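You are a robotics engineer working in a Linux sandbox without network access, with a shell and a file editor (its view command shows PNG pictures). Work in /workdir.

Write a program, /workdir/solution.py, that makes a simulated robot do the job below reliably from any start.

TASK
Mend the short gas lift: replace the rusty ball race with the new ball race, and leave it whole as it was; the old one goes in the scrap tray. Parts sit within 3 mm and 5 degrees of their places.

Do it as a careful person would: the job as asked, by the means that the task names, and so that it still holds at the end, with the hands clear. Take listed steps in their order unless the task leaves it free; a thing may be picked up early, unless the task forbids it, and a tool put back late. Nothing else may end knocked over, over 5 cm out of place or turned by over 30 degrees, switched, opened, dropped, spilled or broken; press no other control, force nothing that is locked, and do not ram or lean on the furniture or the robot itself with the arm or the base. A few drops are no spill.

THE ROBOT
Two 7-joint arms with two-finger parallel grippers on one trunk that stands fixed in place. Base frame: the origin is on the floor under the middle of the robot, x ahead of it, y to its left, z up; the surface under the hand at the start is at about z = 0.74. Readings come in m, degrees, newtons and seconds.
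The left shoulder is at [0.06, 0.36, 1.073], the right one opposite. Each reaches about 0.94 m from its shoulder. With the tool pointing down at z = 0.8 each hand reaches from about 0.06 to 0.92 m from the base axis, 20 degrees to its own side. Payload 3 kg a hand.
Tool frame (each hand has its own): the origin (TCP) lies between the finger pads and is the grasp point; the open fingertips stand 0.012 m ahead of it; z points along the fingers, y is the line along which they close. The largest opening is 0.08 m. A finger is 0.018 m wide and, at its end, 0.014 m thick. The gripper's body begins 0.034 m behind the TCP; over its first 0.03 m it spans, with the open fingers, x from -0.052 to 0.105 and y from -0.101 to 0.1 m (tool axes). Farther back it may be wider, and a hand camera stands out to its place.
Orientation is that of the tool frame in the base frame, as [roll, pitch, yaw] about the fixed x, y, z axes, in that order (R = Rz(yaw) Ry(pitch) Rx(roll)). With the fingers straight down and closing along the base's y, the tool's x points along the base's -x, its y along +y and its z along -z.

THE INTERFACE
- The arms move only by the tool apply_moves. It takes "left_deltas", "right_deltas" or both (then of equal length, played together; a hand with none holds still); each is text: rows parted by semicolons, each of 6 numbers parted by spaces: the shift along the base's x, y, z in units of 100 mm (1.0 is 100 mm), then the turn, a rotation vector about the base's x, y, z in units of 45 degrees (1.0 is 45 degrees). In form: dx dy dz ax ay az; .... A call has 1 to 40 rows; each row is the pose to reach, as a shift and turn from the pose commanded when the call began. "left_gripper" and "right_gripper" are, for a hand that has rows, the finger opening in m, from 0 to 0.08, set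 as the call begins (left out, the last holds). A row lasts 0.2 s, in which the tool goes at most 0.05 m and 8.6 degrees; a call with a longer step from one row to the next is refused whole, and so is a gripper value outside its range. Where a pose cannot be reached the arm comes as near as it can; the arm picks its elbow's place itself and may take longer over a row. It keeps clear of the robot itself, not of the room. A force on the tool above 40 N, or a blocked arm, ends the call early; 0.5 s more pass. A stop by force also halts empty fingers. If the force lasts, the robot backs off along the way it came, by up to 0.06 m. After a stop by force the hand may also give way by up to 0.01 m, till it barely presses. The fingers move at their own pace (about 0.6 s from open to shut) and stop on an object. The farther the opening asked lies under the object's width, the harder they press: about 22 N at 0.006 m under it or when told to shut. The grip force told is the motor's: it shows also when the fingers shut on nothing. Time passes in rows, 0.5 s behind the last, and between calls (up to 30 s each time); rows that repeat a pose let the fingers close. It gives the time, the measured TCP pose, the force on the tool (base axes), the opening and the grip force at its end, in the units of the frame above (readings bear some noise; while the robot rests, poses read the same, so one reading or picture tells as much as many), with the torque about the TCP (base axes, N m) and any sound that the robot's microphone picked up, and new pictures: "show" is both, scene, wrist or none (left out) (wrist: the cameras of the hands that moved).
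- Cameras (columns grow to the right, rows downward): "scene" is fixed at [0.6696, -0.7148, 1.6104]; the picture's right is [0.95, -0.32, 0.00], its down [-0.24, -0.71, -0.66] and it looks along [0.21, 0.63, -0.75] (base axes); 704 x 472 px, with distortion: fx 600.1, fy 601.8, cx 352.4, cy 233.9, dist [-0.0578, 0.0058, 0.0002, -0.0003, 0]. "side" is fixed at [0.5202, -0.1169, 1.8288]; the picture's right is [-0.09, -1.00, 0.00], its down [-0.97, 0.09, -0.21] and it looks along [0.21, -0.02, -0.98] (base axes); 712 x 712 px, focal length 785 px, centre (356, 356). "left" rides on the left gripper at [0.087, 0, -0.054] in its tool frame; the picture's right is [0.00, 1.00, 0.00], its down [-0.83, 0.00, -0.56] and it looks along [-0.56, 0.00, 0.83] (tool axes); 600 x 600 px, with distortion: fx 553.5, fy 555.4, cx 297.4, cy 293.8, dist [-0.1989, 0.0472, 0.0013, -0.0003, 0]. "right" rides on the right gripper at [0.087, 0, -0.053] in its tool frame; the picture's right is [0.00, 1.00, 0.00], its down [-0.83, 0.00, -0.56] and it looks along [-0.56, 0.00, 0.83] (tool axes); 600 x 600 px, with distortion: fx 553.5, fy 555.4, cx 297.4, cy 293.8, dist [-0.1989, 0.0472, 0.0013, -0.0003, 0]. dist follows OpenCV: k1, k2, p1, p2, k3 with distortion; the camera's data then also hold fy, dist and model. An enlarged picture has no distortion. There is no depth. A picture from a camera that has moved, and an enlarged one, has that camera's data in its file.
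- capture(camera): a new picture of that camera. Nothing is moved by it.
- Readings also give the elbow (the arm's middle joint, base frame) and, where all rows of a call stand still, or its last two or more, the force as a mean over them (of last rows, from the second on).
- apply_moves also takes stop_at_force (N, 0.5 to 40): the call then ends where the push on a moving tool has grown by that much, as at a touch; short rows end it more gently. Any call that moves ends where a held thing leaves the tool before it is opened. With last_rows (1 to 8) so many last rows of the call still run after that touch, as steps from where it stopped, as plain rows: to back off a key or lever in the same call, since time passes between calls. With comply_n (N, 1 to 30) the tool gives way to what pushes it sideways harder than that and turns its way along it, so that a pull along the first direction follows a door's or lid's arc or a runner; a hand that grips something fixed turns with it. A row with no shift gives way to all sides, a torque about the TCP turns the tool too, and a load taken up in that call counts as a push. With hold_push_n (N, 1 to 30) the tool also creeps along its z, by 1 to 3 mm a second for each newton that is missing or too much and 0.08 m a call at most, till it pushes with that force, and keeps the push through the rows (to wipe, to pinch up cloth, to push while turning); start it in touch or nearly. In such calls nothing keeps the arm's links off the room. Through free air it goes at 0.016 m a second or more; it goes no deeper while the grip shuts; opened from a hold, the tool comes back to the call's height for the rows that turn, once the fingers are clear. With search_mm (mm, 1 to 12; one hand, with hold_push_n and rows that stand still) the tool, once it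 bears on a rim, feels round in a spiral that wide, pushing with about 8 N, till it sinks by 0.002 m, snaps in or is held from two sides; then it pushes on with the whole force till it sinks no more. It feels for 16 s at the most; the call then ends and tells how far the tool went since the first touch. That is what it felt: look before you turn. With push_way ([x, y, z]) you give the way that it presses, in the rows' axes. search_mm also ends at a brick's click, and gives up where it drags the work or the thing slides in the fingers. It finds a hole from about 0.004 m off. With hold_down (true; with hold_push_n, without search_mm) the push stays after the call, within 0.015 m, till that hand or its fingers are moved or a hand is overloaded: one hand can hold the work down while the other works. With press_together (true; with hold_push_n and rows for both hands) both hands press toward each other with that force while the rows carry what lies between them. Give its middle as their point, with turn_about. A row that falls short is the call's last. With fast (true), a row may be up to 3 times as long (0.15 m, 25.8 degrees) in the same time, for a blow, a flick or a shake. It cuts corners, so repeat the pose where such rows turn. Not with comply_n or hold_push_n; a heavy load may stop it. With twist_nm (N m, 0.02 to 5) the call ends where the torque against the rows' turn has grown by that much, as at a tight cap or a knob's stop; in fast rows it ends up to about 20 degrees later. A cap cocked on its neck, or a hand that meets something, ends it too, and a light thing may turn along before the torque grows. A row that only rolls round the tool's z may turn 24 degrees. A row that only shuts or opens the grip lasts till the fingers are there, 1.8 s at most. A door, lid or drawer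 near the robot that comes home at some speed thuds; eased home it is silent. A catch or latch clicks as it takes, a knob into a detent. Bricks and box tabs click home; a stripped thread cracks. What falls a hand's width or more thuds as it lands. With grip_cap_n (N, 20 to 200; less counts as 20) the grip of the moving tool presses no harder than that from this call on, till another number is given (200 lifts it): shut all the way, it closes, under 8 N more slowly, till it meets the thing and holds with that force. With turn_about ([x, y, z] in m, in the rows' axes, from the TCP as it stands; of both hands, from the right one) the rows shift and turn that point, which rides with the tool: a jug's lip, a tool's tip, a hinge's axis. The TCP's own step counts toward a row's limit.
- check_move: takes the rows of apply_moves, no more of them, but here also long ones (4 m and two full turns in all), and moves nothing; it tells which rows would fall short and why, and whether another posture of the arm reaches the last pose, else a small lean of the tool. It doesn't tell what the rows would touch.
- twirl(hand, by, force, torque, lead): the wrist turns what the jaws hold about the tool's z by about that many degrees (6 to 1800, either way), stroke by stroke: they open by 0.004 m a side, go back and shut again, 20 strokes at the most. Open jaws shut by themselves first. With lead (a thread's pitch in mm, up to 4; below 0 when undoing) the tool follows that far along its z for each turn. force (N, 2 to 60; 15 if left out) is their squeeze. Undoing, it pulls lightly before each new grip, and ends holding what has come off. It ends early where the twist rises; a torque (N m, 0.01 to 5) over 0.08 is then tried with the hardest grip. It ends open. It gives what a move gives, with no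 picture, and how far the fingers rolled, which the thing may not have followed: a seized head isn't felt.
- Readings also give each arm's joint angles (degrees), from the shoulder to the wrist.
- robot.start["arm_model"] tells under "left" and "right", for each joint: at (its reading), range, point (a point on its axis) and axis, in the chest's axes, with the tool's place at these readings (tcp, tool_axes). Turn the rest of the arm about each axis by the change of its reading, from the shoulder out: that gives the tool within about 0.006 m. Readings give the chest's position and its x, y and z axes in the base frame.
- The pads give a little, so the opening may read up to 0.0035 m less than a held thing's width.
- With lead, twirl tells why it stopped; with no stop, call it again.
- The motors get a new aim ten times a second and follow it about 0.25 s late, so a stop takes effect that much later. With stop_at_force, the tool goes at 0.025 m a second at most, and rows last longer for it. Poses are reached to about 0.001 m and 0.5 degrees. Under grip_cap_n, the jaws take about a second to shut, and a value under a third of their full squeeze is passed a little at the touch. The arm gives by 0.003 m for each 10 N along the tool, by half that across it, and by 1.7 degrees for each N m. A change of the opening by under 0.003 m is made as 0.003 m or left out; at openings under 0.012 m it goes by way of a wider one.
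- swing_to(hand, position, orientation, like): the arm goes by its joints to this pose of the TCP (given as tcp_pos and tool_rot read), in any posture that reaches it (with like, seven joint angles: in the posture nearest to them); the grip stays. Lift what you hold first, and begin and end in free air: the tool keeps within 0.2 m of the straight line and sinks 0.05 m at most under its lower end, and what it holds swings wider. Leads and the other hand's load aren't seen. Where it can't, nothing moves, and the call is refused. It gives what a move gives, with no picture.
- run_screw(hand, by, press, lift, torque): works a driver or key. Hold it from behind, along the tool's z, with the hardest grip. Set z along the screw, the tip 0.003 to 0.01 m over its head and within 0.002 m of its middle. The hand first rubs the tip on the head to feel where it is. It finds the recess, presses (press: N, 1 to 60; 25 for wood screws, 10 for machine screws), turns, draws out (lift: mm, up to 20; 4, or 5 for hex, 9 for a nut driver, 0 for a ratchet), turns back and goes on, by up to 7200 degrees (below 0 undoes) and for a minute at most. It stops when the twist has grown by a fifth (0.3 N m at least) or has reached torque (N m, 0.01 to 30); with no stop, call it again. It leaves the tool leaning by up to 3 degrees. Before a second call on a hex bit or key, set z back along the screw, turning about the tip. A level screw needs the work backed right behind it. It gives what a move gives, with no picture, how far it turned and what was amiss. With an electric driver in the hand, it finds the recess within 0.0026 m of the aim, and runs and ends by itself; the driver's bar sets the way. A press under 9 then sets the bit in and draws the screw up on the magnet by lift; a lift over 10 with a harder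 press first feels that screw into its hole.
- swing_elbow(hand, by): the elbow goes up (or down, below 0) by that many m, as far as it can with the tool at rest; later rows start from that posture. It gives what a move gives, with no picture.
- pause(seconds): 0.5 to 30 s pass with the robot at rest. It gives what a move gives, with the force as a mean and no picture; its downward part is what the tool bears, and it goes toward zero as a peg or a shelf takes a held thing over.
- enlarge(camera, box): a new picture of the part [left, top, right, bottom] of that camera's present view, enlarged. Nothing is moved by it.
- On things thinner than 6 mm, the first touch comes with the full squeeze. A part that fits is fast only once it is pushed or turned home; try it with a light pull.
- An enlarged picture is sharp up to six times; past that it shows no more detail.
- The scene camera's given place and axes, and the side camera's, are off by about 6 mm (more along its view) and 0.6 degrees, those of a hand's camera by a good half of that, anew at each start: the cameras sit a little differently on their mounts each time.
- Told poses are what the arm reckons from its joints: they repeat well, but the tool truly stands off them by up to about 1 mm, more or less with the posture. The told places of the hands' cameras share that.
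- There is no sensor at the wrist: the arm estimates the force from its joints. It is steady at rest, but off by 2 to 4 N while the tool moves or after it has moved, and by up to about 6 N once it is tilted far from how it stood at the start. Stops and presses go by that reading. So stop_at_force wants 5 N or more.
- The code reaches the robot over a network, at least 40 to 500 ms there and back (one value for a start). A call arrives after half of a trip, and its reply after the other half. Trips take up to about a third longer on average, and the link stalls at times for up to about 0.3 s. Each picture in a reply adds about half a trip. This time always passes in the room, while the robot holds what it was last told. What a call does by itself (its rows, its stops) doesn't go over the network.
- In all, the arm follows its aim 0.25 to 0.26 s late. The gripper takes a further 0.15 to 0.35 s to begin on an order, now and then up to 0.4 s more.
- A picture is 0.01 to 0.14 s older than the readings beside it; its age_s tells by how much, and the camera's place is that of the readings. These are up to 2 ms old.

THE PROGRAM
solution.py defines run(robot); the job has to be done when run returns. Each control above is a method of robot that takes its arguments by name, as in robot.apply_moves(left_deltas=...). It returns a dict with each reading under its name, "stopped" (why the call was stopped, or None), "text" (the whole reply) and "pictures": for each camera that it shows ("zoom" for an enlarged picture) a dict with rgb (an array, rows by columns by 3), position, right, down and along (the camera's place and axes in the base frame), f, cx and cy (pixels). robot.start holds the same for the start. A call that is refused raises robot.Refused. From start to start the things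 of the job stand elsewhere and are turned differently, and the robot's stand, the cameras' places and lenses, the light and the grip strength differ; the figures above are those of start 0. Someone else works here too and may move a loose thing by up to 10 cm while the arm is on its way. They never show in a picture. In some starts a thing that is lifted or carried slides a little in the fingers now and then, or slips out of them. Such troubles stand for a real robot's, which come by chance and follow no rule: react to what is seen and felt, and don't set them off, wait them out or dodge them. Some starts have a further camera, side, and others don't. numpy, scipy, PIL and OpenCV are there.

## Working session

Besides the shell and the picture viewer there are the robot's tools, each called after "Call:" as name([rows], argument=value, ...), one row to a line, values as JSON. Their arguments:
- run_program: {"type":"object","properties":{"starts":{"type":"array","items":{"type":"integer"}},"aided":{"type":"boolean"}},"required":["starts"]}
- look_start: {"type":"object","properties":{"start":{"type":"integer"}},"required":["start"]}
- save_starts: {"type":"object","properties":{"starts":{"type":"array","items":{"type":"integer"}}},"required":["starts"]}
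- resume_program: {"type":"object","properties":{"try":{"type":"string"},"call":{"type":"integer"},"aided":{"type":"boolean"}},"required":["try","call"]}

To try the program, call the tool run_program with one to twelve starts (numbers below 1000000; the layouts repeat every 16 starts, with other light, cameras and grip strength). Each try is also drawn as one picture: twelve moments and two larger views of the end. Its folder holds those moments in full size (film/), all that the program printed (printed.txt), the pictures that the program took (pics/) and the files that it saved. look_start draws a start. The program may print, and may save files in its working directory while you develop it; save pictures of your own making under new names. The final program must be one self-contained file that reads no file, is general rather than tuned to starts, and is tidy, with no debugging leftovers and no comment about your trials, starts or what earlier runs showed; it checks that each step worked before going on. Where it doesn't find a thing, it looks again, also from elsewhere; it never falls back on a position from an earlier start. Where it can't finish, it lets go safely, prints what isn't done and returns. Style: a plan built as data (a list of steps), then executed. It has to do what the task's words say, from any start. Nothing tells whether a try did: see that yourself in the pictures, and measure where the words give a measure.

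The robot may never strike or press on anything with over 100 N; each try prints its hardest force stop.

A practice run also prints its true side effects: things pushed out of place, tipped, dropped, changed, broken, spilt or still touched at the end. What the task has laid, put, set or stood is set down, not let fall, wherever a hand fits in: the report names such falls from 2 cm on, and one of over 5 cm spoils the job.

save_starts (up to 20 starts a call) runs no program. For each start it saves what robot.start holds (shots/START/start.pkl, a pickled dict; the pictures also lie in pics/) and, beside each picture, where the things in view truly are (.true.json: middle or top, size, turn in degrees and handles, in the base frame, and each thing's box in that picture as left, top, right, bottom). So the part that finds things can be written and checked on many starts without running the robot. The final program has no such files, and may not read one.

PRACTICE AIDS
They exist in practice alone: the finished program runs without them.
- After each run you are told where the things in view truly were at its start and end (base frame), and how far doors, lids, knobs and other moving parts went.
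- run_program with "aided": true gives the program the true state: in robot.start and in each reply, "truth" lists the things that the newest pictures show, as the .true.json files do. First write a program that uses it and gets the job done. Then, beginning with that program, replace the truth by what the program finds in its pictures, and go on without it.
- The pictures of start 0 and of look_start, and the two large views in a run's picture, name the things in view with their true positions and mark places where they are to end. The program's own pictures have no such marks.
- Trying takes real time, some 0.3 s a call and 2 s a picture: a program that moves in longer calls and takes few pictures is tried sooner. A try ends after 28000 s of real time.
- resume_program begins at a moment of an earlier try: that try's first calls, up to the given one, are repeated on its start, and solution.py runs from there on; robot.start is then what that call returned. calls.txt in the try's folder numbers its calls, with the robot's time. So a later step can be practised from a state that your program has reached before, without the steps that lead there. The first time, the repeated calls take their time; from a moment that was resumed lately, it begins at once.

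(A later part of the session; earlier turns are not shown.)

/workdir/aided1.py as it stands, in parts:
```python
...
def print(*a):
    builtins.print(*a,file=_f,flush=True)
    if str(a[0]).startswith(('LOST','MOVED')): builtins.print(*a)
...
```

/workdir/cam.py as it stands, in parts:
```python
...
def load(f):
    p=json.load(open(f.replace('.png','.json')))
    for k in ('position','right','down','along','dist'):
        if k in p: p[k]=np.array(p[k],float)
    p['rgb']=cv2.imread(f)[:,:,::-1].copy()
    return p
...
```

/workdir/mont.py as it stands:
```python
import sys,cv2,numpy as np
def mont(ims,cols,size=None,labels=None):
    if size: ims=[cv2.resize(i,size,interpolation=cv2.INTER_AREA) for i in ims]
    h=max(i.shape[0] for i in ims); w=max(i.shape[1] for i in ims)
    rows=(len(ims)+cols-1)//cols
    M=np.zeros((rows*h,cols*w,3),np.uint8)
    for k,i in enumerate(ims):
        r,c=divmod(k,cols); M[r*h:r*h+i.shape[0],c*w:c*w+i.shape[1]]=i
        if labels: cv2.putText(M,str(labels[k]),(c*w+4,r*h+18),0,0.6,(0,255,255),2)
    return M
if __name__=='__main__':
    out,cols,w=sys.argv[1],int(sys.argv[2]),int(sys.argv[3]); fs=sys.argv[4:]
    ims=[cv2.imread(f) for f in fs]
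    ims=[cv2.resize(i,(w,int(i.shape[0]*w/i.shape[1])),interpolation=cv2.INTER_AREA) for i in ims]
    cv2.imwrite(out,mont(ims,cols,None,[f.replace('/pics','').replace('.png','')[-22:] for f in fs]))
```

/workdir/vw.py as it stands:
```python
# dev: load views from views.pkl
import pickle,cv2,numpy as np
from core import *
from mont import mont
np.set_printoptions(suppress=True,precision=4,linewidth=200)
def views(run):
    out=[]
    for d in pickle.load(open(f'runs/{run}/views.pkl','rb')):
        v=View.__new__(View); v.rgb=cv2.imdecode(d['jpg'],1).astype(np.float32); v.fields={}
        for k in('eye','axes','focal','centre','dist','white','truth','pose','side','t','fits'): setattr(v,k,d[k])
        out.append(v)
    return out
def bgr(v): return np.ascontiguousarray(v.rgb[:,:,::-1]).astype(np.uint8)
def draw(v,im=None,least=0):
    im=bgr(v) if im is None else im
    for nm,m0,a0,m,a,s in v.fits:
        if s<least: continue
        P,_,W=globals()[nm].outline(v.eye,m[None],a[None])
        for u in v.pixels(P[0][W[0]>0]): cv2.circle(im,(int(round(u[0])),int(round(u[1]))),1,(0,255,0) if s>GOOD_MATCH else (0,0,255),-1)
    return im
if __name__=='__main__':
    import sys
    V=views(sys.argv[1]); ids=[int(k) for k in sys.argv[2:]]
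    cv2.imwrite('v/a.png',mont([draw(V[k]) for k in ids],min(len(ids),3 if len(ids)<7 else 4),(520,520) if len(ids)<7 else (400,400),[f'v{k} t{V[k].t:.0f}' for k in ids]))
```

Call:
run_program(starts=[2,5,6,7,9,10,12,13,14,15], aided=true)

```text
start 2: the program ran to its end; ended at 368 s after 191 calls; force stops 0; side effects: none; picture: runs/010_start2/film.png
truly, at the start (base frame, m): ball race middle [0.874, -0.193, 0.752], turned -25.0 degrees; outer tube middle [0.665, -0.025, 0.852], turned -90.0 degrees; thrust washer middle [0.665, -0.025, 0.908], turned -90.0 degrees; retaining cap middle [0.665, -0.025, 0.92], turned -90.0 degrees; scrap tray top [0.725, 0.175, 0.744], turned -90.0 degrees
truly, at the end (base frame, m): ball race middle [0.665, -0.025, 0.89], turned -24.0 degrees; outer tube middle [0.665, -0.024, 0.852], turned -119.0 degrees; thrust washer middle [0.665, -0.025, 0.908], turned -24.0 degrees; retaining cap middle [0.665, -0.025, 0.92], turned -60.0 degrees; rusty ball race middle [0.724, 0.176, 0.748], turned -95.0 degrees; scrap tray top [0.725, 0.175, 0.744], turned -90.0 degrees
  72.4 SETBACK the part slipped out of the fingers
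  77.2 found top washer [ 0.6639 -0.0249  0.9101] [0. 0. 1.] 2s
 363.7 found rusty race [0.7256 0.1785 0.7482] [0. 0. 1.] 1s
The gas lift is whole again with the new race; the rusty one is in the scrap tray.
 367.8 end cpu 25

start 5: the program ran to its end; ended at 343 s after 182 calls; force stops 0; side effects: none; picture: runs/010_start5/film.png
truly, at the start (base frame, m): ball race middle [0.812, -0.085, 0.752], turned -35.0 degrees; outer tube middle [0.665, 0.075, 0.852], turned -90.0 degrees; thrust washer middle [0.665, 0.075, 0.908], turned -90.0 degrees; retaining cap middle [0.665, 0.075, 0.92], turned -90.0 degrees; scrap tray top [0.725, 0.275, 0.744], turned -90.0 degrees; scrap tray middle [0.725, 0.275, 0.753], turned -90.0 degrees
truly, at the end (base frame, m): ball race middle [0.665, 0.075, 0.89], turned -37.0 degrees; outer tube middle [0.665, 0.074, 0.852], turned -107.0 degrees; thrust washer middle [0.665, 0.075, 0.908], turned -81.0 degrees; retaining cap middle [0.665, 0.075, 0.92], turned -124.0 degrees; rusty ball race middle [0.724, 0.274, 0.748], turned -90.0 degrees; scrap tray top [0.725, 0.275, 0.744], turned -90.0 degrees
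 340.9 found rusty race [0.723  0.2734 0.7467] [0. 0. 1.] 1s
The gas lift is whole again with the new race; the rusty one is in the scrap tray.
 343.4 end cpu 23

start 6: the program ran to its end; ended at 368 s after 185 calls; force stops 0; side effects: none; picture: runs/010_start6/film.png
truly, at the start (base frame, m): ball race middle [0.764, -0.176, 0.752], turned -168.0 degrees; outer tube middle [0.665, -0.025, 0.852], turned -90.0 degrees; thrust washer middle [0.665, -0.025, 0.908], turned -90.0 degrees; retaining cap middle [0.665, -0.025, 0.92], turned -90.0 degrees; scrap tray top [0.725, 0.175, 0.744], turned -90.0 degrees; scrap tray middle [0.725, 0.175, 0.753], turned -90.0 degrees
truly, at the end (base frame, m): ball race middle [0.665, -0.026, 0.89], turned 145.0 degrees; outer tube middle [0.665, -0.025, 0.852], turned -90.0 degrees; thrust washer middle [0.665, -0.025, 0.908], turned -24.0 degrees; retaining cap middle [0.665, -0.025, 0.92], turned -60.0 degrees; rusty ball race middle [0.724, 0.174, 0.748], turned -90.0 degrees; scrap tray top [0.725, 0.175, 0.744], turned -90.0 degrees
 363.6 found rusty race [0.724  0.1722 0.747 ] [0. 0. 1.] 1s
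The gas lift is whole again with the new race; the rusty one is in the scrap tray.
 368.4 end cpu 23

start 7: the program ran to its end; ended at 419 s after 212 calls; force stops 0; side effects: none; picture: runs/010_start7/film.png
truly, at the start (base frame, m): ball race middle [0.726, -0.222, 0.752], turned 147.0 degrees; outer tube middle [0.665, -0.075, 0.852], turned -90.0 degrees; thrust washer middle [0.665, -0.075, 0.908], turned -90.0 degrees; retaining cap middle [0.665, -0.075, 0.92], turned -90.0 degrees; scrap tray top [0.725, 0.125, 0.744], turned -90.0 degrees
truly, at the end (base frame, m): ball race middle [0.665, -0.075, 0.89], turned 149.0 degrees; outer tube middle [0.665, -0.075, 0.852], turned -85.0 degrees; thrust washer middle [0.665, -0.075, 0.908], turned -69.0 degrees; retaining cap middle [0.665, -0.075, 0.92], turned -45.0 degrees; rusty ball race middle [0.724, 0.125, 0.748], turned -86.0 degrees; scrap tray top [0.725, 0.125, 0.744], turned -90.0 degrees
 231.1 SETBACK the part slipped out of the fingers
 240.0 found upper washer [ 0.6552 -0.1927  0.7441] [0. 0. 1.] 3s
 257.3 SETBACK a finger met something
 414.6 found rusty race [0.7247 0.1251 0.7485] [0. 0. 1.] 1s
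The gas lift is whole again with the new race; the rusty one is in the scrap tray.
 418.7 end cpu 28

start 9: the program ran to its end; ended at 349 s after 185 calls; force stops 0; side effects: none; picture: runs/010_start9/film.png
truly, at the start (base frame, m): ball race middle [0.865, -0.133, 0.752], turned -21.0 degrees; outer tube middle [0.665, 0.025, 0.852], turned -90.0 degrees; thrust washer middle [0.665, 0.025, 0.908], turned -90.0 degrees; retaining cap middle [0.665, 0.025, 0.92], turned -90.0 degrees; scrap tray top [0.725, 0.225, 0.744], turned -90.0 degrees; scrap tray middle [0.725, 0.225, 0.753], turned -90.0 degrees
truly, at the end (base frame, m): ball race middle [0.665, 0.025, 0.89], turned -20.0 degrees; outer tube middle [0.665, 0.024, 0.852], turned -89.0 degrees; thrust washer middle [0.665, 0.025, 0.908], turned -90.0 degrees; retaining cap middle [0.665, 0.025, 0.92], turned -135.0 degrees; rusty ball race middle [0.723, 0.224, 0.748], turned -87.0 degrees; scrap tray top [0.725, 0.225, 0.744], turned -90.0 degrees
 345.3 found rusty race [0.7217 0.2238 0.7483] [0. 0. 1.] 1s
The gas lift is whole again with the new race; the rusty one is in the scrap tray.
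 349.1 end cpu 23

start 10: the program ran to its end; ended at 464 s after 242 calls; force stops 0; side effects: none; picture: runs/010_start10/film.png
truly, at the start (base frame, m): ball race middle [0.747, -0.281, 0.752], turned 67.0 degrees; outer tube middle [0.665, -0.125, 0.852], turned -90.0 degrees; thrust washer middle [0.665, -0.125, 0.908], turned -90.0 degrees; retaining cap middle [0.665, -0.125, 0.92], turned -90.0 degrees; scrap tray top [0.725, 0.075, 0.744], turned -90.0 degrees; scrap tray middle [0.725, 0.075, 0.753], turned -90.0 degrees
truly, at the end (base frame, m): ball race middle [0.665, -0.125, 0.89], turned 67.0 degrees; outer tube middle [0.664, -0.125, 0.852], turned -75.0 degrees; thrust washer middle [0.665, -0.125, 0.908], turned -96.0 degrees; retaining cap middle [0.665, -0.125, 0.92], turned -34.0 degrees; rusty ball race middle [0.723, 0.076, 0.748], turned -92.0 degrees; scrap tray top [0.725, 0.075, 0.744], turned -90.0 degrees
 225.3 SETBACK the part slipped out of the fingers
 234.1 found upper washer [ 0.7202 -0.4481  0.7444] [0. 0. 1.] 3s
 310.6 SETBACK the part slipped out of the fingers
 318.9 found top washer [ 0.7014 -0.2375  0.7516] [0. 0. 1.] 1s
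 335.0 SETBACK the part slipped out of the fingers
 343.8 found top washer [ 0.736  -0.2156  0.7496] [0.01 0.36 0.93] 1s
 402.6 SETBACK a finger met something
 459.5 found rusty race [0.7252 0.0771 0.7479] [0. 0. 1.] 1s
The gas lift is whole again with the new race; the rusty one is in the scrap tray.
 464.3 end cpu 31

start 12: the program ran to its end; ended at 381 s after 184 calls; force stops 0; side effects: none; picture: runs/010_start12/film.png
truly, at the start (base frame, m): ball race middle [0.856, -0.182, 0.752], turned 88.0 degrees; outer tube middle [0.665, -0.025, 0.852], turned -90.0 degrees; thrust washer middle [0.665, -0.025, 0.908], turned -90.0 degrees; retaining cap middle [0.665, -0.025, 0.92], turned -90.0 degrees; scrap tray top [0.725, 0.175, 0.744], turned -90.0 degrees; scrap tray middle [0.725, 0.175, 0.753], turned -90.0 degrees
truly, at the end (base frame, m): ball race middle [0.665, -0.025, 0.89], turned 83.0 degrees; outer tube middle [0.665, -0.025, 0.852], turned -89.0 degrees; thrust washer middle [0.665, -0.025, 0.908], turned -89.0 degrees; retaining cap middle [0.665, -0.025, 0.92], turned -105.0 degrees; rusty ball race middle [0.724, 0.175, 0.748], turned -90.0 degrees; scrap tray top [0.725, 0.175, 0.744], turned -90.0 degrees
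 376.2 found rusty race [0.725  0.1744 0.7477] [0. 0. 1.] 1s
The gas lift is whole again with the new race; the rusty one is in the scrap tray.
 380.5 end cpu 23

start 13: the program ran to its end; ended at 200 s after 91 calls; force stops 0; side effects: gl tube on the floor; picture: runs/010_start13/film.png
truly, at the start (base frame, m): ball race middle [0.752, -0.096, 0.752], turned -84.0 degrees; outer tube middle [0.665, 0.025, 0.852], turned -90.0 degrees; thrust washer middle [0.665, 0.025, 0.908], turned -90.0 degrees; retaining cap middle [0.665, 0.025, 0.92], turned -90.0 degrees; scrap tray top [0.725, 0.225, 0.744], turned -90.0 degrees
truly, at the end (base frame, m): rubber buffer middle [0.665, 0.024, 0.867], turned -91.0 degrees; thrust washer middle [0.665, 0.024, 0.882], turned -91.0 degrees; ball race middle [0.752, -0.096, 0.752], turned -84.0 degrees; thrust washer middle [0.665, 0.024, 0.897], turned -96.0 degrees; outer tube middle [0.256, -0.175, 0.025], turned -95.0 degrees; thrust washer middle [0.688, -0.42, 0.743], turned -90.0 degrees; retaining cap middle [0.799, 0.141, 0.747], turned -136.0 degrees; rusty ball race middle [0.665, 0.025, 0.89], turned -91.0 degrees; scrap tray top [0.725, 0.225, 0.744], turned -90.0 degrees
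 113.0 SETBACK the part slipped out of the fingers
 182.3 found tube [ 0.9373 -0.8314  0.7706] [ 0.54  0.84 -0.  ] 50s
 182.3 STUCK no hand can get at the part
Could not take the outer tube off: no hand can get at the part.
Not done: take the outer tube off; take the upper washer off; put the rusty race in the scrap tray; fit the new race; fit the upper washer; fit the outer tube; fit the top washer; set the cap on the rod; press the cap home; see that the rusty race is still in the tray
 199.6 end cpu 58

start 14: the program ran to its end; ended at 808 s after 434 calls; force stops 0; side effects: none; picture: runs/010_start14/film.png
truly, at the start (base frame, m): ball race middle [0.773, -0.195, 0.752], turned -112.0 degrees; outer tube middle [0.665, -0.025, 0.852], turned -90.0 degrees; thrust washer middle [0.665, -0.025, 0.908], turned -90.0 degrees; retaining cap middle [0.665, -0.025, 0.92], turned -90.0 degrees; scrap tray top [0.725, 0.175, 0.744], turned -90.0 degrees
truly, at the end (base frame, m): ball race middle [0.665, -0.025, 0.89], turned 141.0 degrees; outer tube middle [0.666, -0.025, 0.852], turned -134.0 degrees; thrust washer middle [0.665, -0.025, 0.908], turned -53.0 degrees; retaining cap middle [0.665, -0.025, 0.92], turned -60.0 degrees; rusty ball race middle [0.724, 0.174, 0.748], turned -90.0 degrees; scrap tray top [0.725, 0.175, 0.744], turned -90.0 degrees
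 136.4 SETBACK the part slipped out of the fingers
 144.7 found tube [ 0.6704 -0.2575  0.7968] [-0.17 -0.2   0.96] 5s
 271.0 SETBACK the part slipped out of the fingers
 276.4 found new race [ 0.7068 -0.1749  0.7578] [0. 1. 0.] 2s
 454.4 SETBACK the part would not go down
 529.3 SETBACK the part would not go down
 638.9 SETBACK the part slipped out of the fingers
 647.4 found tube [ 0.6876 -0.3251  0.7915] [0. 0. 1.] 5s
 803.4 found rusty race [0.7262 0.1741 0.7476] [0. 0. 1.] 1s
The gas lift is whole again with the new race; the rusty one is in the scrap tray.
 807.7 end cpu 55

start 15: the program ran to its end; ended at 419 s after 180 calls; force stops 0; side effects: none; picture: runs/010_start15/film.png
truly, at the start (base frame, m): ball race middle [0.867, -0.19, 0.752], turned -77.0 degrees; outer tube middle [0.665, -0.025, 0.852], turned -90.0 degrees; thrust washer middle [0.665, -0.025, 0.908], turned -90.0 degrees; retaining cap middle [0.665, -0.025, 0.92], turned -90.0 degrees; scrap tray top [0.725, 0.175, 0.744], turned -90.0 degrees; scrap tray middle [0.725, 0.175, 0.753], turned -90.0 degrees
truly, at the end (base frame, m): ball race middle [0.665, -0.025, 0.89], turned -75.0 degrees; outer tube middle [0.665, -0.024, 0.852], turned -89.0 degrees; thrust washer middle [0.665, -0.025, 0.908], turned -21.0 degrees; retaining cap middle [0.665, -0.025, 0.92], turned -120.0 degrees; rusty ball race middle [0.725, 0.176, 0.748], turned -90.0 degrees; scrap tray top [0.725, 0.175, 0.744], turned -90.0 degrees
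 413.3 found rusty race [0.7236 0.1763 0.7465] [0. 0. 1.] 1s
The gas lift is whole again with the new race; the rusty one is in the scrap tray.
 418.4 end cpu 23
```

```bash
cd /workdir && cat > lg.sh <<'EOF'
#!/bin/sh
# lg.sh run t0 t1 : compact log slice
awk -v a=$2 -v b=$3 '$1>=a && $1<=b' runs/$1/log.txt | sed -e 's/ q \[[^]]*\]//' -e 's/  */ /g' -e 's/\[ /[/g' -e 's/ \]/]/g' -e 's/g None //' -e 's/f None //' -e 's/stopped in row/STOP/' -e 's/: the force on the tool changed by as much.*/ touch/' | cut -c1-${4:-170}
EOF
chmod +x lg.sh; head -1 runs/010_start13/log.txt; ./lg.sh 010_start13 90 118 | head -40; python3 - <<'EOF'
import pickle
for v in pickle.load(open('/workdir/runs/010_start13/views.pkl','rb')):
    if 105<v['t']<135: print(v['t'],[ (o['centre'],o.get('tilt')) for o in v['truth'] if o['name']=='outer tube'])
EOF
grep -n "slip\|left the tool" runs/010*/log.txt | cut -c1-60,150-330
```

```text
   0.0 cwd /workdir/runs/010_start13 [0.5308, 0.3234, 1.1487]
 90.2 r n 12 f 6 [0.69 -0.4196 0.7542] [-180. -9. 180.] F [-0.3, 0.7, 0.2] w 0.0259 STOP 12 (right hand) touch
 91.4 r n 1 g 0.0392 [0.69 -0.4196 0.7542] [-180. -9. 180.] F [-0.3, 0.7, 0.2] w 0.0391 
 92.6 r n 3 [0.6897 -0.4193 0.7937] [-180. -9. 180.] F [0.6, 0.7, -1.5] w 0.0391 
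 92.6 fit v17 WASHER [0.6885 -0.4197 0.7431] [0. 0. 1.] m 0.78 d [0. 0.1 -0.2] col [0.05 -0.11 -0.34] TRUE thrust washer err [0.5 0.3 0.1] tilt 0 0.3s
 92.6 ==== STEP bring ('tube', 'bay')
 92.6 TAKE tube bay [0.6646 0.0244 0.8516] [0. 0. 1.]
 92.6 plan tube bay right [0.6646 0.0244 0.8966 30. 0. 0.] 0.1s
 97.7 r n 20 g 0.0679 [0.6637 0.0249 0.9534] [-180. 0. -150.] F [-0.5, -1.9, 1.0] w 0.068 
 97.7 fit v18 TUBE [0.6656 0.0243 0.8509] [0. 0. 1.] m 0.63 d [1. -0.1 -0.8] col [0.04 -0.05 -1.32] TRUE outer tube err [0.6 -0.7 -1.1] tilt 0 0.4s
 97.7 plan tube bay right [0.6656 0.0243 0.8959 30. 0. 0.] 0.0s
 102.0 r n 16 f 7 [0.6657 0.0237 0.8959] [-180. 0. -150.] F [-0.9, -0.3, 0.8] w 0.068 
 103.7 r n 1 g 0.0 [0.6653 0.0242 0.8958] [180. 0. -150.] F [-2.0, 2.0, 0.2] w 0.05 
 104.7 r n 2 [0.6653 0.0242 0.8958] [180. 0. -150.] F [-1.9, 2.0, 0.2] w 0.05 
 108.8 r n 18 [0.666 0.0234 1.0353] [180. 0. -150.] F [0.2, -0.3, -2.4] w 0.05 
 108.8 PUT tube bay bay [0.688 -0.26 0.74]
 108.8 fit v19 TUBE [0.6666 0.0231 0.991] [0.01 0. 1.] m 0.59 d [0.6 -0.4 0.7] col [0.04 -0.02 -1.43] TRUE outer tube err [0.6 0.1 -1.] tilt 0 0.4s
 113.0 r n 29 [0.6767 -0.1118 0.8827] [180. 0. -150.] F [-0.2, 1.3, 0.7] w 0.0 STOP 16 (right hand): the held thing left the tool; the commanded pose is now th 
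 113.0 SETBACK the part slipped out of the fingers
 114.0 r n 1 g 0.01 [0.6763 -0.1116 0.8826] [180. 0. -150.] F [-0.7, 1.5, 1.3] w 0.0101 
 115.3 r n 4 [0.6764 -0.1123 0.9219] [180. 0. -150.] F [-0.3, -0.2, -0.5] w 0.0101 thud 
 115.3 SEARCH tube [0.6767 -0.1118 0.8827]
108.8 [([0.666, 0.023, 0.992], 0)]
120.3 [([0.256, -0.175, 0.025], 90)]
120.3 [([0.256, -0.175, 0.025], 90)]
120.3 [([0.256, -0.175, 0.025], 90)]
132.5 [([0.256, -0.175, 0.025], 90)]
runs/010_start10/log.txt:147: 225.3   r n 5 g None f None [ -2  39 -22] stopped in row 5 (right hand): the held thing left the tool; the commanded pose is now the  
runs/010_start10/log.txt:148: 225.3 SETBACK the part slipped
runs/010_start10/log.txt:215: 310.6   r n 31 g None f None [2  -4  50 -15] stopped in row 22 (right hand): the held thing left the tool; the commanded pose is now th thud 
runs/010_start10/log.txt:216: 310.6 SETBACK the part slipped
runs/010_start10/log.txt:237: 335.0   r n 16 g None f None [ 2  57  44] stopped in row 10 (right hand): the held thing left the tool; the commanded pose is now th thud 
runs/010_start10/log.txt:238: 335.0 SETBACK the part slipped
runs/010_start13/log.txt:70: 113.0   r n 29 g None f None [ 18  48   3] stopped in row 16 (right hand): the held thing left the tool; the commanded pose is now th  
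runs/010_start13/log.txt:71: 113.0 SETBACK the part slipped 
runs/010_start14/log.txt:83: 136.4   r n 30 g None f None [  -11  42  14] stopped in row 26 (right hand): the held thing left the tool; the commanded pose is now th  
runs/010_start14/log.txt:84: 136.4 SETBACK the part slipped 
runs/010_start14/log.txt:184: 271.0   r n 24 g None f None [12  58 -14] stopped in row 19 (right hand): the held thing left the tool; the commanded pose is now th thud 
runs/010_start14/log.txt:185: 271.0 SETBACK the part slipped
runs/010_start14/log.txt:470: 638.9   r n 5 g None f None [ 7   41   51  -67] stopped in row 5 (right hand): the held thing left the tool; the commanded pose is now the  
runs/010_start14/log.txt:471: 638.9 SETBACK the part slipped
runs/010_start2/log.txt:46:  72.4   r n 5 g None f None [ 0.11  57   6] stopped in row 5 (right hand): the held thing left the tool; the commanded pose is now the  
runs/010_start2/log.txt:47:  72.4 SETBACK the part slipped o
runs/010_start7/log.txt:149: 231.1   r n 5 g None f None [ 00  30  21] stopped in row 5 (right hand): the held thing left the tool; the commanded pose is now the  
runs/010_start7/log.txt:150: 231.1 SETBACK the part slipped 
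```

View /workdir/runs/010_start13/film.png

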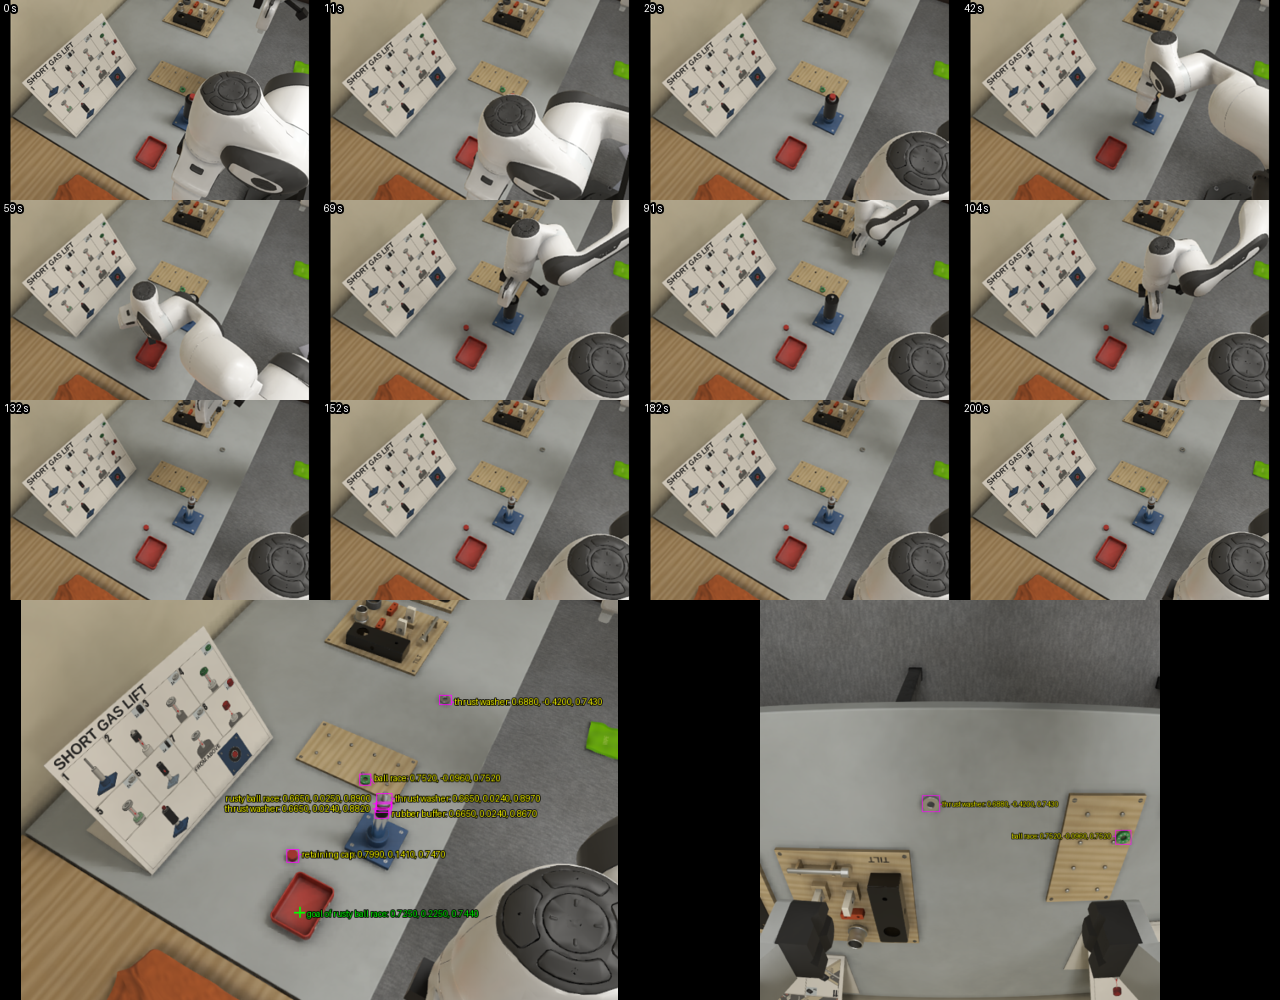

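```bash
cd /workdir && ./lg.sh 010_start14 136 175 150 | grep -v "m 0\.[0-3]" | head -32; echo ...; ./lg.sh 010_start14 270 375 160 | grep -v "m 0\.[0-3]" | head -90
```

```text
 136.4 r n 30 [0.6861 -0.2836 0.8718] [-180. 0. 180.] F [0.5, 1.2, 1.2] w 0.0146 STOP 26 (right hand): the held thing left the tool; the commanded pos
 136.4 SETBACK the part slipped out of the fingers
 137.8 r n 1 g 0.0246 [0.686 -0.2834 0.8716] [-180. 0. 180.] F [0.3, 1.3, 1.1] w 0.025 
 139.4 r n 4 [0.6858 -0.2837 0.9115] [-180. 0. 180.] F [2.4, 1.2, 0.3] w 0.025 
 139.4 SEARCH tube [0.6861 -0.2836 0.8718]
 144.7 r n 9 g 0.08 [0.5702 -0.35 1.1005] [180. 0. 180.] F [0.8, 2.3, 1.5] w 0.0799 
 144.7 suspect v27 0.335 [0.71 -0.242 0.7573]
 144.7 fit v28 TUBE [0.6704 -0.2575 0.7968] [-0.17 -0.2 0.96] m 0.65 d [-15.8 -3.8 -1.6] col [0.05 -0.07 -1.29] TRUE outer tube err [0.4 1.5 -0.2] til
 144.7 fit v28 TUBE [0.6699 -0.2577 0.7978] [0.18 0.2 -0.96] m 0.56 d [-16.2 -4.1 -0.6] col [0.05 -0.07 -1.29] TRUE outer tube err [-0.1 1.3 0.8] tilt
 144.7 fit v28 TUBE [0.6929 -0.2222 0.7617] [0.04 0.98 0.21] m 0.44 d [-9.4 23.6 -9.] col [0.12 -0.19 -0.39] TRUE outer tube err [22.9 36.8 -35.3] til
 144.7 suspect v27 0.300 [0.988 -0.564 0.7573]
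 144.7 suspect v27 0.212 [0.922 -0.59 0.7573]
 144.7 found tube [0.6704 -0.2575 0.7968] [-0.17 -0.2 0.96] 5s
 144.7 TAKE tube bay [0.6704 -0.2575 0.7968] [-0.1722 -0.2033 0.9639]
 144.7 plan tube bay right [0.6626 -0.2666 0.8402 4.7216 5. 0.] 0.1s
 154.1 r n 11 g 0.0679 [0.6626 -0.2661 0.8801] [-180. 5. -175.] F [-0.2, 2.6, 1.7] w 0.0678 
 154.1 fit v29 TUBE [0.6707 -0.259 0.797] [-0.17 -0.2 0.96] m 0.64 d [0.3 -1.6 0.2] col [0.06 -0.1 -1.17] TRUE outer tube err [0.7 -0. 0.] tilt 15 0.4
 154.1 plan tube bay right [0.6629 -0.2682 0.8404 49.7216 15. 0.] 0.1s
 158.5 r n 14 g 0.0679 [0.6625 -0.2683 0.8802] [180. 15. -130.] F [-0.3, 0.7, 1.0] w 0.0678 
 158.5 fit v30 TUBE [0.6709 -0.2587 0.7974] [-0.17 -0.2 0.96] m 0.59 d [0.2 0.4 0.4] col [0.05 -0.07 -1.24] TRUE outer tube err [0.9 0.3 0.4] tilt 15 
 158.5 plan tube bay right [0.6631 -0.2678 0.8408 49.7216 10. 0.] 0.1s
 162.7 r n 12 f 7 [0.6637 -0.2682 0.8408] [-180. 10. -130.] F [-1.9, 0.5, 4.3] w 0.0678 
 164.7 r n 1 g 0.0 [0.6636 -0.2682 0.841] [-180. 10. -130.] F [-1.8, 0.7, 4.2] w 0.0486 
 165.9 r n 2 [0.6636 -0.2682 0.841] [-180. 10. -130.] F [-1.8, 0.7, 4.2] w 0.0486 
 167.8 r n 5 [0.6639 -0.2684 0.8761] [-180. 10. -130.] F [1.7, 0.8, -1.6] w 0.0486 
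 167.8 PUT tube bay bay [0.688 -0.324 0.74]
 167.8 fit v31 TUBE [0.6715 -0.26 0.8326] [-0.16 -0.21 0.96] m 0.47 d [-0.1 -0.7 -0.1] col [0.02 -0.03 -1.31] TRUE outer tube err [1.5 0. 0.6] tilt 16
 171.7 r n 12 [0.6887 -0.3226 0.8723] [-179. -5. -180.] F [1.2, 1.3, 0.5] w 0.0486 
 171.7 fit v32 TUBE [0.6885 -0.3225 0.8272] [-0. -0. 1.] m 0.47 d [0.1 1. -0.2] col [0.02 -0.02 -1.1] TRUE outer tube err [1.5 0.5 0.2] tilt 1 0.4s
...
 271.0 r n 24 [0.6943 -0.0712 0.9505] [180. -0. -135.] F [2.7, 1.1, 1.9] w 0.0 STOP 19 (right hand): the held thing left the tool; the commanded pose is now th 
 271.0 SETBACK the part slipped out of the fingers
 271.0 SEARCH new race [0.6943 -0.0712 0.9505]
 276.4 r n 9 g 0.08 [0.57 -0.1007 1.1002] [180. 0. 180.] F [1.9, 1.9, -0.2] w 0.0801 
 276.4 suspect v47 0.203 [0.712 -0.176 0.7463]
 276.4 fit v48 RACE [0.7068 -0.1749 0.7578] [0. 1. 0.] m 0.66 d [1.8 -1.2 -0.8] col [-0.53 -0.48 -0.37] TRUE ball race err [1.8 1.1 -2.2] tilt 90 0.3s
 276.4 suspect v47 0.068 [0.698 -0.014 0.7463]
 276.4 suspect v47 0.061 [0.752 0.08 0.7463]
 276.4 found new race [0.7068 -0.1749 0.7578] [0. 1. 0.] 2s
 276.4 TAKE new race rod [0.7068 -0.1749 0.7578] [0. 1. 0.]
 276.4 plan new race rod right [0.7068 -0.1749 0.7603 90. -15. 0.] 0.1s
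 284.8 r n 23 g 0.0366 [0.7069 -0.1746 0.8006] [180. -15. -90.] F [-0.3, 0.3, 1.3] w 0.0362 
 284.8 fit v49 RACE [0.707 -0.1756 0.7599] [0. 1. 0.] m 0.64 d [0.3 -0.6 2.1] col [-0.47 -0.51 -0.92] TRUE ball race err [2. 0.4 -0.1] tilt 90 0.3s
 284.8 plan new race rod right [0.707 -0.1756 0.7623 90. -15. 0.] 0.1s
 288.8 r n 12 f 7 [0.7069 -0.1752 0.7625] [-180. -15. -90.] F [1.5, 0.8, 2.8] w 0.0362 
 290.3 r n 1 g 0.0 [0.7069 -0.1752 0.7625] [-180. -15. -90.] F [1.5, 1.1, 1.7] w 0.023 
 291.5 r n 2 [0.7069 -0.1752 0.7625] [-180. -15. -90.] F [1.5, 1.0, 1.6] w 0.023 
 293.3 r n 5 [0.7065 -0.1759 0.7966] [-180. -15. -90.] F [0.6, 1.4, 0.3] w 0.023 
 293.3 PUT new race rod bay None
 293.3 fit v50 RACE [0.7081 -0.1764 0.795] [-0. 1. -0.] m 0.54 d [1.6 -0.5 0.9] col [-0.41 -0.49 -1.07] TRUE ball race err [1.1 0.6 0.] tilt 90 0.3s
 299.8 r n 25 [0.6647 -0.026 0.9435] [180. 75. -60.] F [-1.9, 0.3, 5.8] w 0.023 
 299.8 fit v51 RACE [0.6651 -0.0234 0.9425] [0. 0. 1.] m 0.51 d [-0.2 0.5 -0.5] col [-0.35 -0.32 -0.96] TRUE ball race err [1.1 0.6 -0.5] tilt 180 0.3s
 299.8 fit v51 ROD_TIP [0.6652 -0.0227 0.9242] [0. 0. 1.] m 0.73 d [-0.3 2.1 1.3] col [0.03 -0.05 -0.38] 0.0s
 303.0 r n 15 f 10 [0.6664 -0.0265 0.9253] [180. 75. -60.] F [-1.3, -1.4, 7.0] w 0.023 STOP 8 (right hand) touch
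 304.0 r n 1 f 10 [0.6669 -0.0265 0.9254] [180. 75. -61.] F [0.4, 1.3, 4.2] w 0.023 
 305.5 r n 19 f 10 [0.6668 -0.0267 0.9253] [180. 75. -61.] F [-0.9, 0.7, 4.2] w 0.023 STOP 4 (right hand) touch
 306.5 r n 1 f 10 [0.6671 -0.0273 0.9256] [-179. 75. -59.] F [-3.4, 0.3, 6.8] w 0.023 
 308.1 r n 19 f 10 [0.6669 -0.0274 0.9253] [-179. 75. -59.] F [-1.9, 0.7, 5.2] w 0.023 STOP 4 (right hand) touch
 309.1 r n 1 f 10 [0.6673 -0.0273 0.9257] [180. 75. -60.] F [-3.5, 1.3, 5.7] w 0.023 
 310.5 r n 19 f 10 [0.6677 -0.0272 0.9261] [180. 75. -60.] F [-4.2, 1.6, 5.9] w 0.023 STOP 3 (right hand) touch
 310.5 thread False [2.9 -1.9 35.2] [-4.2 1.6 5.9]
 311.5 r n 1 [0.668 -0.0276 0.9423] [180. 75. -60.] F [-0.9, 1.1, 3.7] w 0.023 
 312.5 r n 1 [0.6653 -0.0256 0.9436] [180. 75. -60.] F [0.5, 0.9, 4.1] w 0.023 
 312.5 fit v52 RACE [0.6652 -0.0225 0.9428] [0. 0. 1.] m 0.51 d [-0.5 0.4 0.2] col [-0.36 -0.32 -1.] TRUE ball race err [1.2 0.5 -0.2] tilt 180 0.3s
 312.5 fit v52 ROD_TIP [0.6654 -0.0228 0.9242] [0. 0. 1.] m 0.72 d [0.2 -0.2 1.3] col [0.02 -0.04 -0.39] 0.0s
 315.6 r n 15 f 10 [0.666 -0.0269 0.9251] [180. 75. -61.] F [0.5, -1.3, 2.6] w 0.023 STOP 8 (right hand) touch
 316.5 r n 1 f 10 [0.6656 -0.0269 0.9255] [-179. 75. -59.] F [0.2, 1.4, 3.7] w 0.023 
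 320.7 r n 19 f 10 [0.6661 -0.0269 0.8975] [-179. 75. -59.] F [-0.1, 1.3, 7.2] w 0.023 STOP 17 (right hand) touch
 321.6 r n 1 f 10 [0.6661 -0.0269 0.8977] [180. 75. -60.] F [-0.1, 0.6, 5.8] w 0.023 
 323.2 r n 6 f 10 [0.6661 -0.027 0.8973] [180. 75. -60.] F [-1.2, 0.7, 6.5] w 0.023 STOP 4 (right hand) touch
 324.2 r n 1 f 10 [0.6661 -0.027 0.8973] [180. 75. -60.] F [-1.3, 0.8, 6.5] w 0.023 
 325.8 r n 5 f 10 [0.6661 -0.0271 0.8971] [-180. 75. -60.] F [-1.4, 0.6, 6.2] w 0.023 STOP 4 (right hand) touch
 325.8 thread False [0.6 -1.2 6.4] [-1.4 0.6 6.2]
 327.1 r n 3 [0.6656 -0.0268 0.9423] [-180. 75. -60.] F [-0.7, 1.2, 2.4] w 0.023 
 328.1 r n 1 [0.666 -0.0258 0.9437] [-180. 75. -60.] F [-1.3, 1.0, 1.8] w 0.023 
 328.1 fit v53 RACE [0.6663 -0.0232 0.9427] [-0. -0. 1.] m 0.50 d [0.4 -0.5 -0.3] col [-0.36 -0.32 -0.98] TRUE ball race err [1.3 0.8 -0.3] tilt 180 0.3s
 328.1 fit v53 ROD_TIP [0.6663 -0.0244 0.9229] [0. 0. 1.] m 0.79 d [0.8 -1.5 -0.] col [0.02 -0.05 -0.37] 0.0s
 332.4 r n 15 f 10 [0.6659 -0.0267 0.8976] [179. 75. -60.] F [-0.5, 1.2, 7.6] w 0.0231 STOP 15 (right hand) touch
 333.4 r n 1 f 10 [0.6657 -0.0268 0.8976] [180. 75. -61.] F [-0.7, 0.9, 5.5] w 0.023 
 334.9 r n 5 f 10 [0.6658 -0.0267 0.8972] [180. 75. -60.] F [-0.9, 1.3, 6.5] w 0.023 STOP 4 (right hand) touch
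 335.9 r n 1 f 10 [0.6657 -0.0269 0.8971] [-180. 75. -59.] F [-0.4, 1.1, 8.0] w 0.023 
 337.6 r n 5 f 10 [0.6658 -0.0269 0.8969] [-179. 75. -59.] F [-1.7, 1.4, 6.8] w 0.023 STOP 4 (right hand) touch
 338.6 r n 1 f 10 [0.6657 -0.0269 0.897] [180. 75. -60.] F [0.1, 2.0, 7.7] w 0.023 
 340.2 r n 5 f 10 [0.6657 -0.0269 0.8971] [179. 75. -61.] F [-1.1, 1.6, 5.6] w 0.023 STOP 5 (right hand) touch
 340.2 thread False [-0.3 0. 6.2] [-1.1 1.6 5.6]
 341.6 r n 3 [0.6653 -0.0268 0.9432] [179. 75. -61.] F [-0.1, 0.7, 4.6] w 0.023 
 342.5 r n 1 [0.6664 -0.0272 0.943] [179. 75. -61.] F [-0.9, 0.3, 5.7] w 0.023 
 342.5 fit v54 RACE [0.6663 -0.024 0.9419] [-0.02 0.03 1.] m 0.52 d [-0.4 0.6 -0.] col [-0.35 -0.31 -0.99] TRUE ball race err [1.3 1. -0.1] tilt 179 0.3s
 342.5 fit v54 ROD_TIP [0.6648 -0.0226 0.9242] [0. 0. 1.] m 0.71 d [-1.5 1.7 1.3] col [0.03 -0.05 -0.38] 0.0s
 352.4 r n 40 [0.6882 -0.473 0.8208] [180. 2. 168.] F [0.2, 1.7, 2.1] w 0.023 
 353.5 r n 2 [0.689 -0.483 0.7911] [180. 0. 165.] F [-0.7, -0.4, 0.8] w 0.023 
 353.5 fit v55 RACE [0.6887 -0.4829 0.7886] [0.94 -0.25 0.23] m 0.64 d [0.4 1.5 0.5] col [-0.54 -0.43 -0.76] TRUE ball race err [0.7 0.1 0.6] tilt 104 0.3s
 357.4 r n 12 f 6 [0.6879 -0.4837 0.755] [180. 0. 165.] F [0.9, 2.5, 2.0] w 0.023 STOP 12 (right hand) touch
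 358.8 r n 1 g 0.0376 [0.6879 -0.4837 0.755] [180. 0. 165.] F [1.2, 2.5, 1.5] w 0.0381 
 360.1 r n 3 [0.6875 -0.4838 0.795] [-180. -0. 165.] F [0.9, 0.9, -0.5] w 0.0381 
 360.1 fit v56 RACE [0.6907 -0.4843 0.752] [0.97 -0.25 -0.01] m 0.77 d [3.1 -0.8 -0.5] col [-0.57 -0.47 -0.71] TRUE ball race err [0.7 -0.3 0.] tilt 90 0.3s
 360.1 TAKE new race rod [0.6907 -0.4843 0.752] [-0.9672 0.2539 0.0053]
 360.1 plan new race rod right [0.6907 -0.4843 0.7547 -14.7089 -20. 0.] 0.0s
 364.6 r n 15 g 0.0366 [0.6913 -0.484 0.7951] [180. -20. 166.] F [-0.1, 2.7, 3.1] w 0.0381 
 364.6 fit v57 RACE [0.6905 -0.4842 0.752] [-0.97 0.25 0.01] m 0.74 d [-0.2 0.2 -0.1] col [-0.63 -0.46 -0.56] TRUE ball race err [0.5 -0.2 -0.] tilt 90 0.3s
 364.6 plan new race rod right [0.6905 -0.4842 0.7547 -14.7089 -20. 0.] 0.0s
 368.6 r n 12 f 7 [0.69 -0.4839 0.7548] [180. -20. 165.] F [0.8, 2.4, 3.4] w 0.0381 
 370.0 r n 1 g 0.0 [0.6902 -0.4841 0.7547] [180. -20. 165.] F [0.4, 1.9, 5.4] w 0.0231 
 371.3 r n 2 [0.6902 -0.4841 0.7547] [180. -20. 165.] F [0.4, 1.9, 5.5] w 0.0231 
 373.1 r n 5 [0.6899 -0.4844 0.7888] [180. -20. 165.] F [1.0, 2.5, -0.2] w 0.0231 
 373.1 PUT new race rod bay [0.688 -0.484 0.7399]
 373.1 fit v58 RACE [0.6903 -0.4847 0.7864] [0.97 -0.25 -0.01] m 0.60 d [0.4 -0.3 0.3] col [-0.61 -0.45 -0.78] TRUE ball race err [0.3 -0.7 0.4] tilt 90 0.3s
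```

```bash
cd /workdir && ./lg.sh 010_start14 375 660 150 | grep -E "PUT|TAKE|plan|thread|SETB|STEP|ROD_TIP" | cut -c1-120 | head -70; grep -c hardest runs/010_start14/log.txt; python3 vw.py 010_start14 28 48 49 50 51 53
```

```text
 384.2 fit v59 ROD_TIP [0.6663 -0.0245 0.9227] [0. 0. 1.] m 0.82 d [1.5 -1.9 -0.2] col [0.03 -0.06 -0.44] 0.0s
 396.4 thread False [0.1 0.7 8.5] [-2.4 2.4 5.3]
 399.0 fit v60 ROD_TIP [0.6664 -0.0244 0.9228] [0. 0. 1.] m 0.65 d [0.1 0.1 -0.1] col [0.03 -0.06 -0.4] 0.0s
 411.1 thread False [0.1 0.5 7.8] [-1.6 2.2 6.7]
 413.5 fit v61 ROD_TIP [0.666 -0.0243 0.9229] [0. 0. 1.] m 0.64 d [-0.3 0.1 0.] col [0.04 -0.07 -0.4] 0.0s
 425.9 thread False [-0.2 0.7 8.7] [-0.6 2.5 6.2]
 428.2 fit v62 ROD_TIP [0.6657 -0.0236 0.9232] [0. 0. 1.] m 0.64 d [-0.3 0.8 0.3] col [0.03 -0.06 -0.25] 0.0s
 438.8 thread False [0.7 0.1 34.7] [-3.4 -1.3 4.7]
 440.9 fit v63 ROD_TIP [0.6661 -0.0239 0.9231] [0. 0. 1.] m 0.72 d [0.3 -0.4 0.2] col [0.03 -0.07 -0.31] 0.0s
 453.0 thread False [-0.5 -0.2 8.] [-0.9 1.1 7.6]
 454.4 SETBACK the part would not go down
 454.4 PUT new race rod bay [0.688 -0.484 0.7399]
 456.2 fit v65 ROD_TIP [0.6661 -0.0243 0.9231] [0. 0. 1.] m 0.66 d [-0. -0.4 0.2] col [0.03 -0.06 -0.42] 0.0s
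 468.7 thread False [-0.1 0.7 8.2] [-0.5 2.2 6.5]
 471.2 fit v66 ROD_TIP [0.6664 -0.0245 0.9225] [0. 0. 1.] m 0.76 d [0.4 -0.2 -0.4] col [0.03 -0.06 -0.34] 0.0s
 483.5 thread False [0. 0.4 7.5] [-1.8 1.8 8.]
 485.9 fit v67 ROD_TIP [0.666 -0.0241 0.9233] [0. 0. 1.] m 0.62 d [-0.4 0.5 0.4] col [0.03 -0.06 -0.39] 0.0s
 498.3 thread False [0.4 -0.6 7.5] [-2.6 0.5 6.8]
 500.6 fit v68 ROD_TIP [0.6661 -0.0243 0.9231] [0. 0. 1.] m 0.67 d [0.1 -0.2 0.2] col [0.03 -0.06 -0.43] 0.0s
 513.4 thread False [0.5 -0.2 7.8] [-1.1 1.8 7.1]
 515.8 fit v69 ROD_TIP [0.666 -0.0238 0.9228] [0. 0. 1.] m 0.65 d [-0.1 0.4 -0.] col [0.03 -0.06 -0.34] 0.0s
 527.9 thread False [0.3 0.1 7.3] [-0.4 0.8 6.3]
 529.3 SETBACK the part would not go down
 529.3 PUT new race rod bay [0.688 -0.484 0.7399]
 531.0 fit v71 ROD_TIP [0.6668 -0.0249 0.9226] [0. 0. 1.] m 0.66 d [0.8 -1.1 -0.3] col [0.03 -0.06 -0.43] 0.0s
 543.2 thread False [-1.7 0.5 8.2] [-0.9 2.2 6.4]
 545.6 fit v72 ROD_TIP [0.6668 -0.0251 0.9223] [0. 0. 1.] m 0.58 d [0.1 -0.2 -0.6] col [0.03 -0.06 -0.36] 0.0s
 558.1 thread False [-0. 0.6 5.8] [-0.7 2.1 6.]
 560.6 fit v73 ROD_TIP [0.6662 -0.0243 0.9229] [0. 0. 1.] m 0.61 d [-0.7 0.8 0.] col [0.03 -0.07 -0.35] 0.0s
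 573.0 thread False [-0.2 0.6 5.4] [-1.6 2. 7.6]
 575.4 fit v74 ROD_TIP [0.6667 -0.0245 0.9225] [0. 0. 1.] m 0.61 d [0.5 -0.2 -0.4] col [0.03 -0.07 -0.41] 0.0s
 579.9 thread True [-0.1 0.4 4.4] [-0.8 2.4 7.6]
 582.6 ==== STEP bring ('upper washer', 'rod')
 582.6 TAKE upper washer rod [0.6571 0.0922 0.7437] [0. 0. 1.]
 582.6 plan upper washer rod left [0.6571 0.0922 0.7538 -30. 0. 0.] 0.1s
 594.8 plan upper washer rod right [0.6565 0.0926 0.7537 45. 0. 0.] 0.1s
 605.5 plan upper washer rod right [0.6569 0.0921 0.7536 45. 0. 0.] 0.1s
 613.5 PUT upper washer rod bay [0.656 0.092 0.7397]
 618.4 fit v79 ROD_TIP [0.6662 -0.0251 0.9223] [0. 0. 1.] m 0.58 d [-0.4 -0.5 -0.6] col [0.05 -0.09 -0.08] 0.0s
 622.7 thread True [0.3 -0.4 0.] [-0.8 1.2 8.5]
 625.6 ==== STEP bring ('tube', 'rod')
 625.6 TAKE tube rod [0.6874 -0.3253 0.7925] [0. 0. 1.]
 625.6 plan tube rod right [0.6874 -0.3253 0.8375 45. 0. 0.] 0.0s
 629.9 plan tube rod right [0.6879 -0.3248 0.8373 45. 0. 0.] 0.0s
 638.9 SETBACK the part slipped out of the fingers
 647.4 TAKE tube rod [0.6876 -0.3251 0.7915] [0. 0. 1.]
 647.4 plan tube rod right [0.6876 -0.3251 0.8365 0. 0. 0.] 0.0s
 657.0 plan tube rod right [0.6875 -0.3265 0.8375 0. 0. 0.] 0.0s
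0
```

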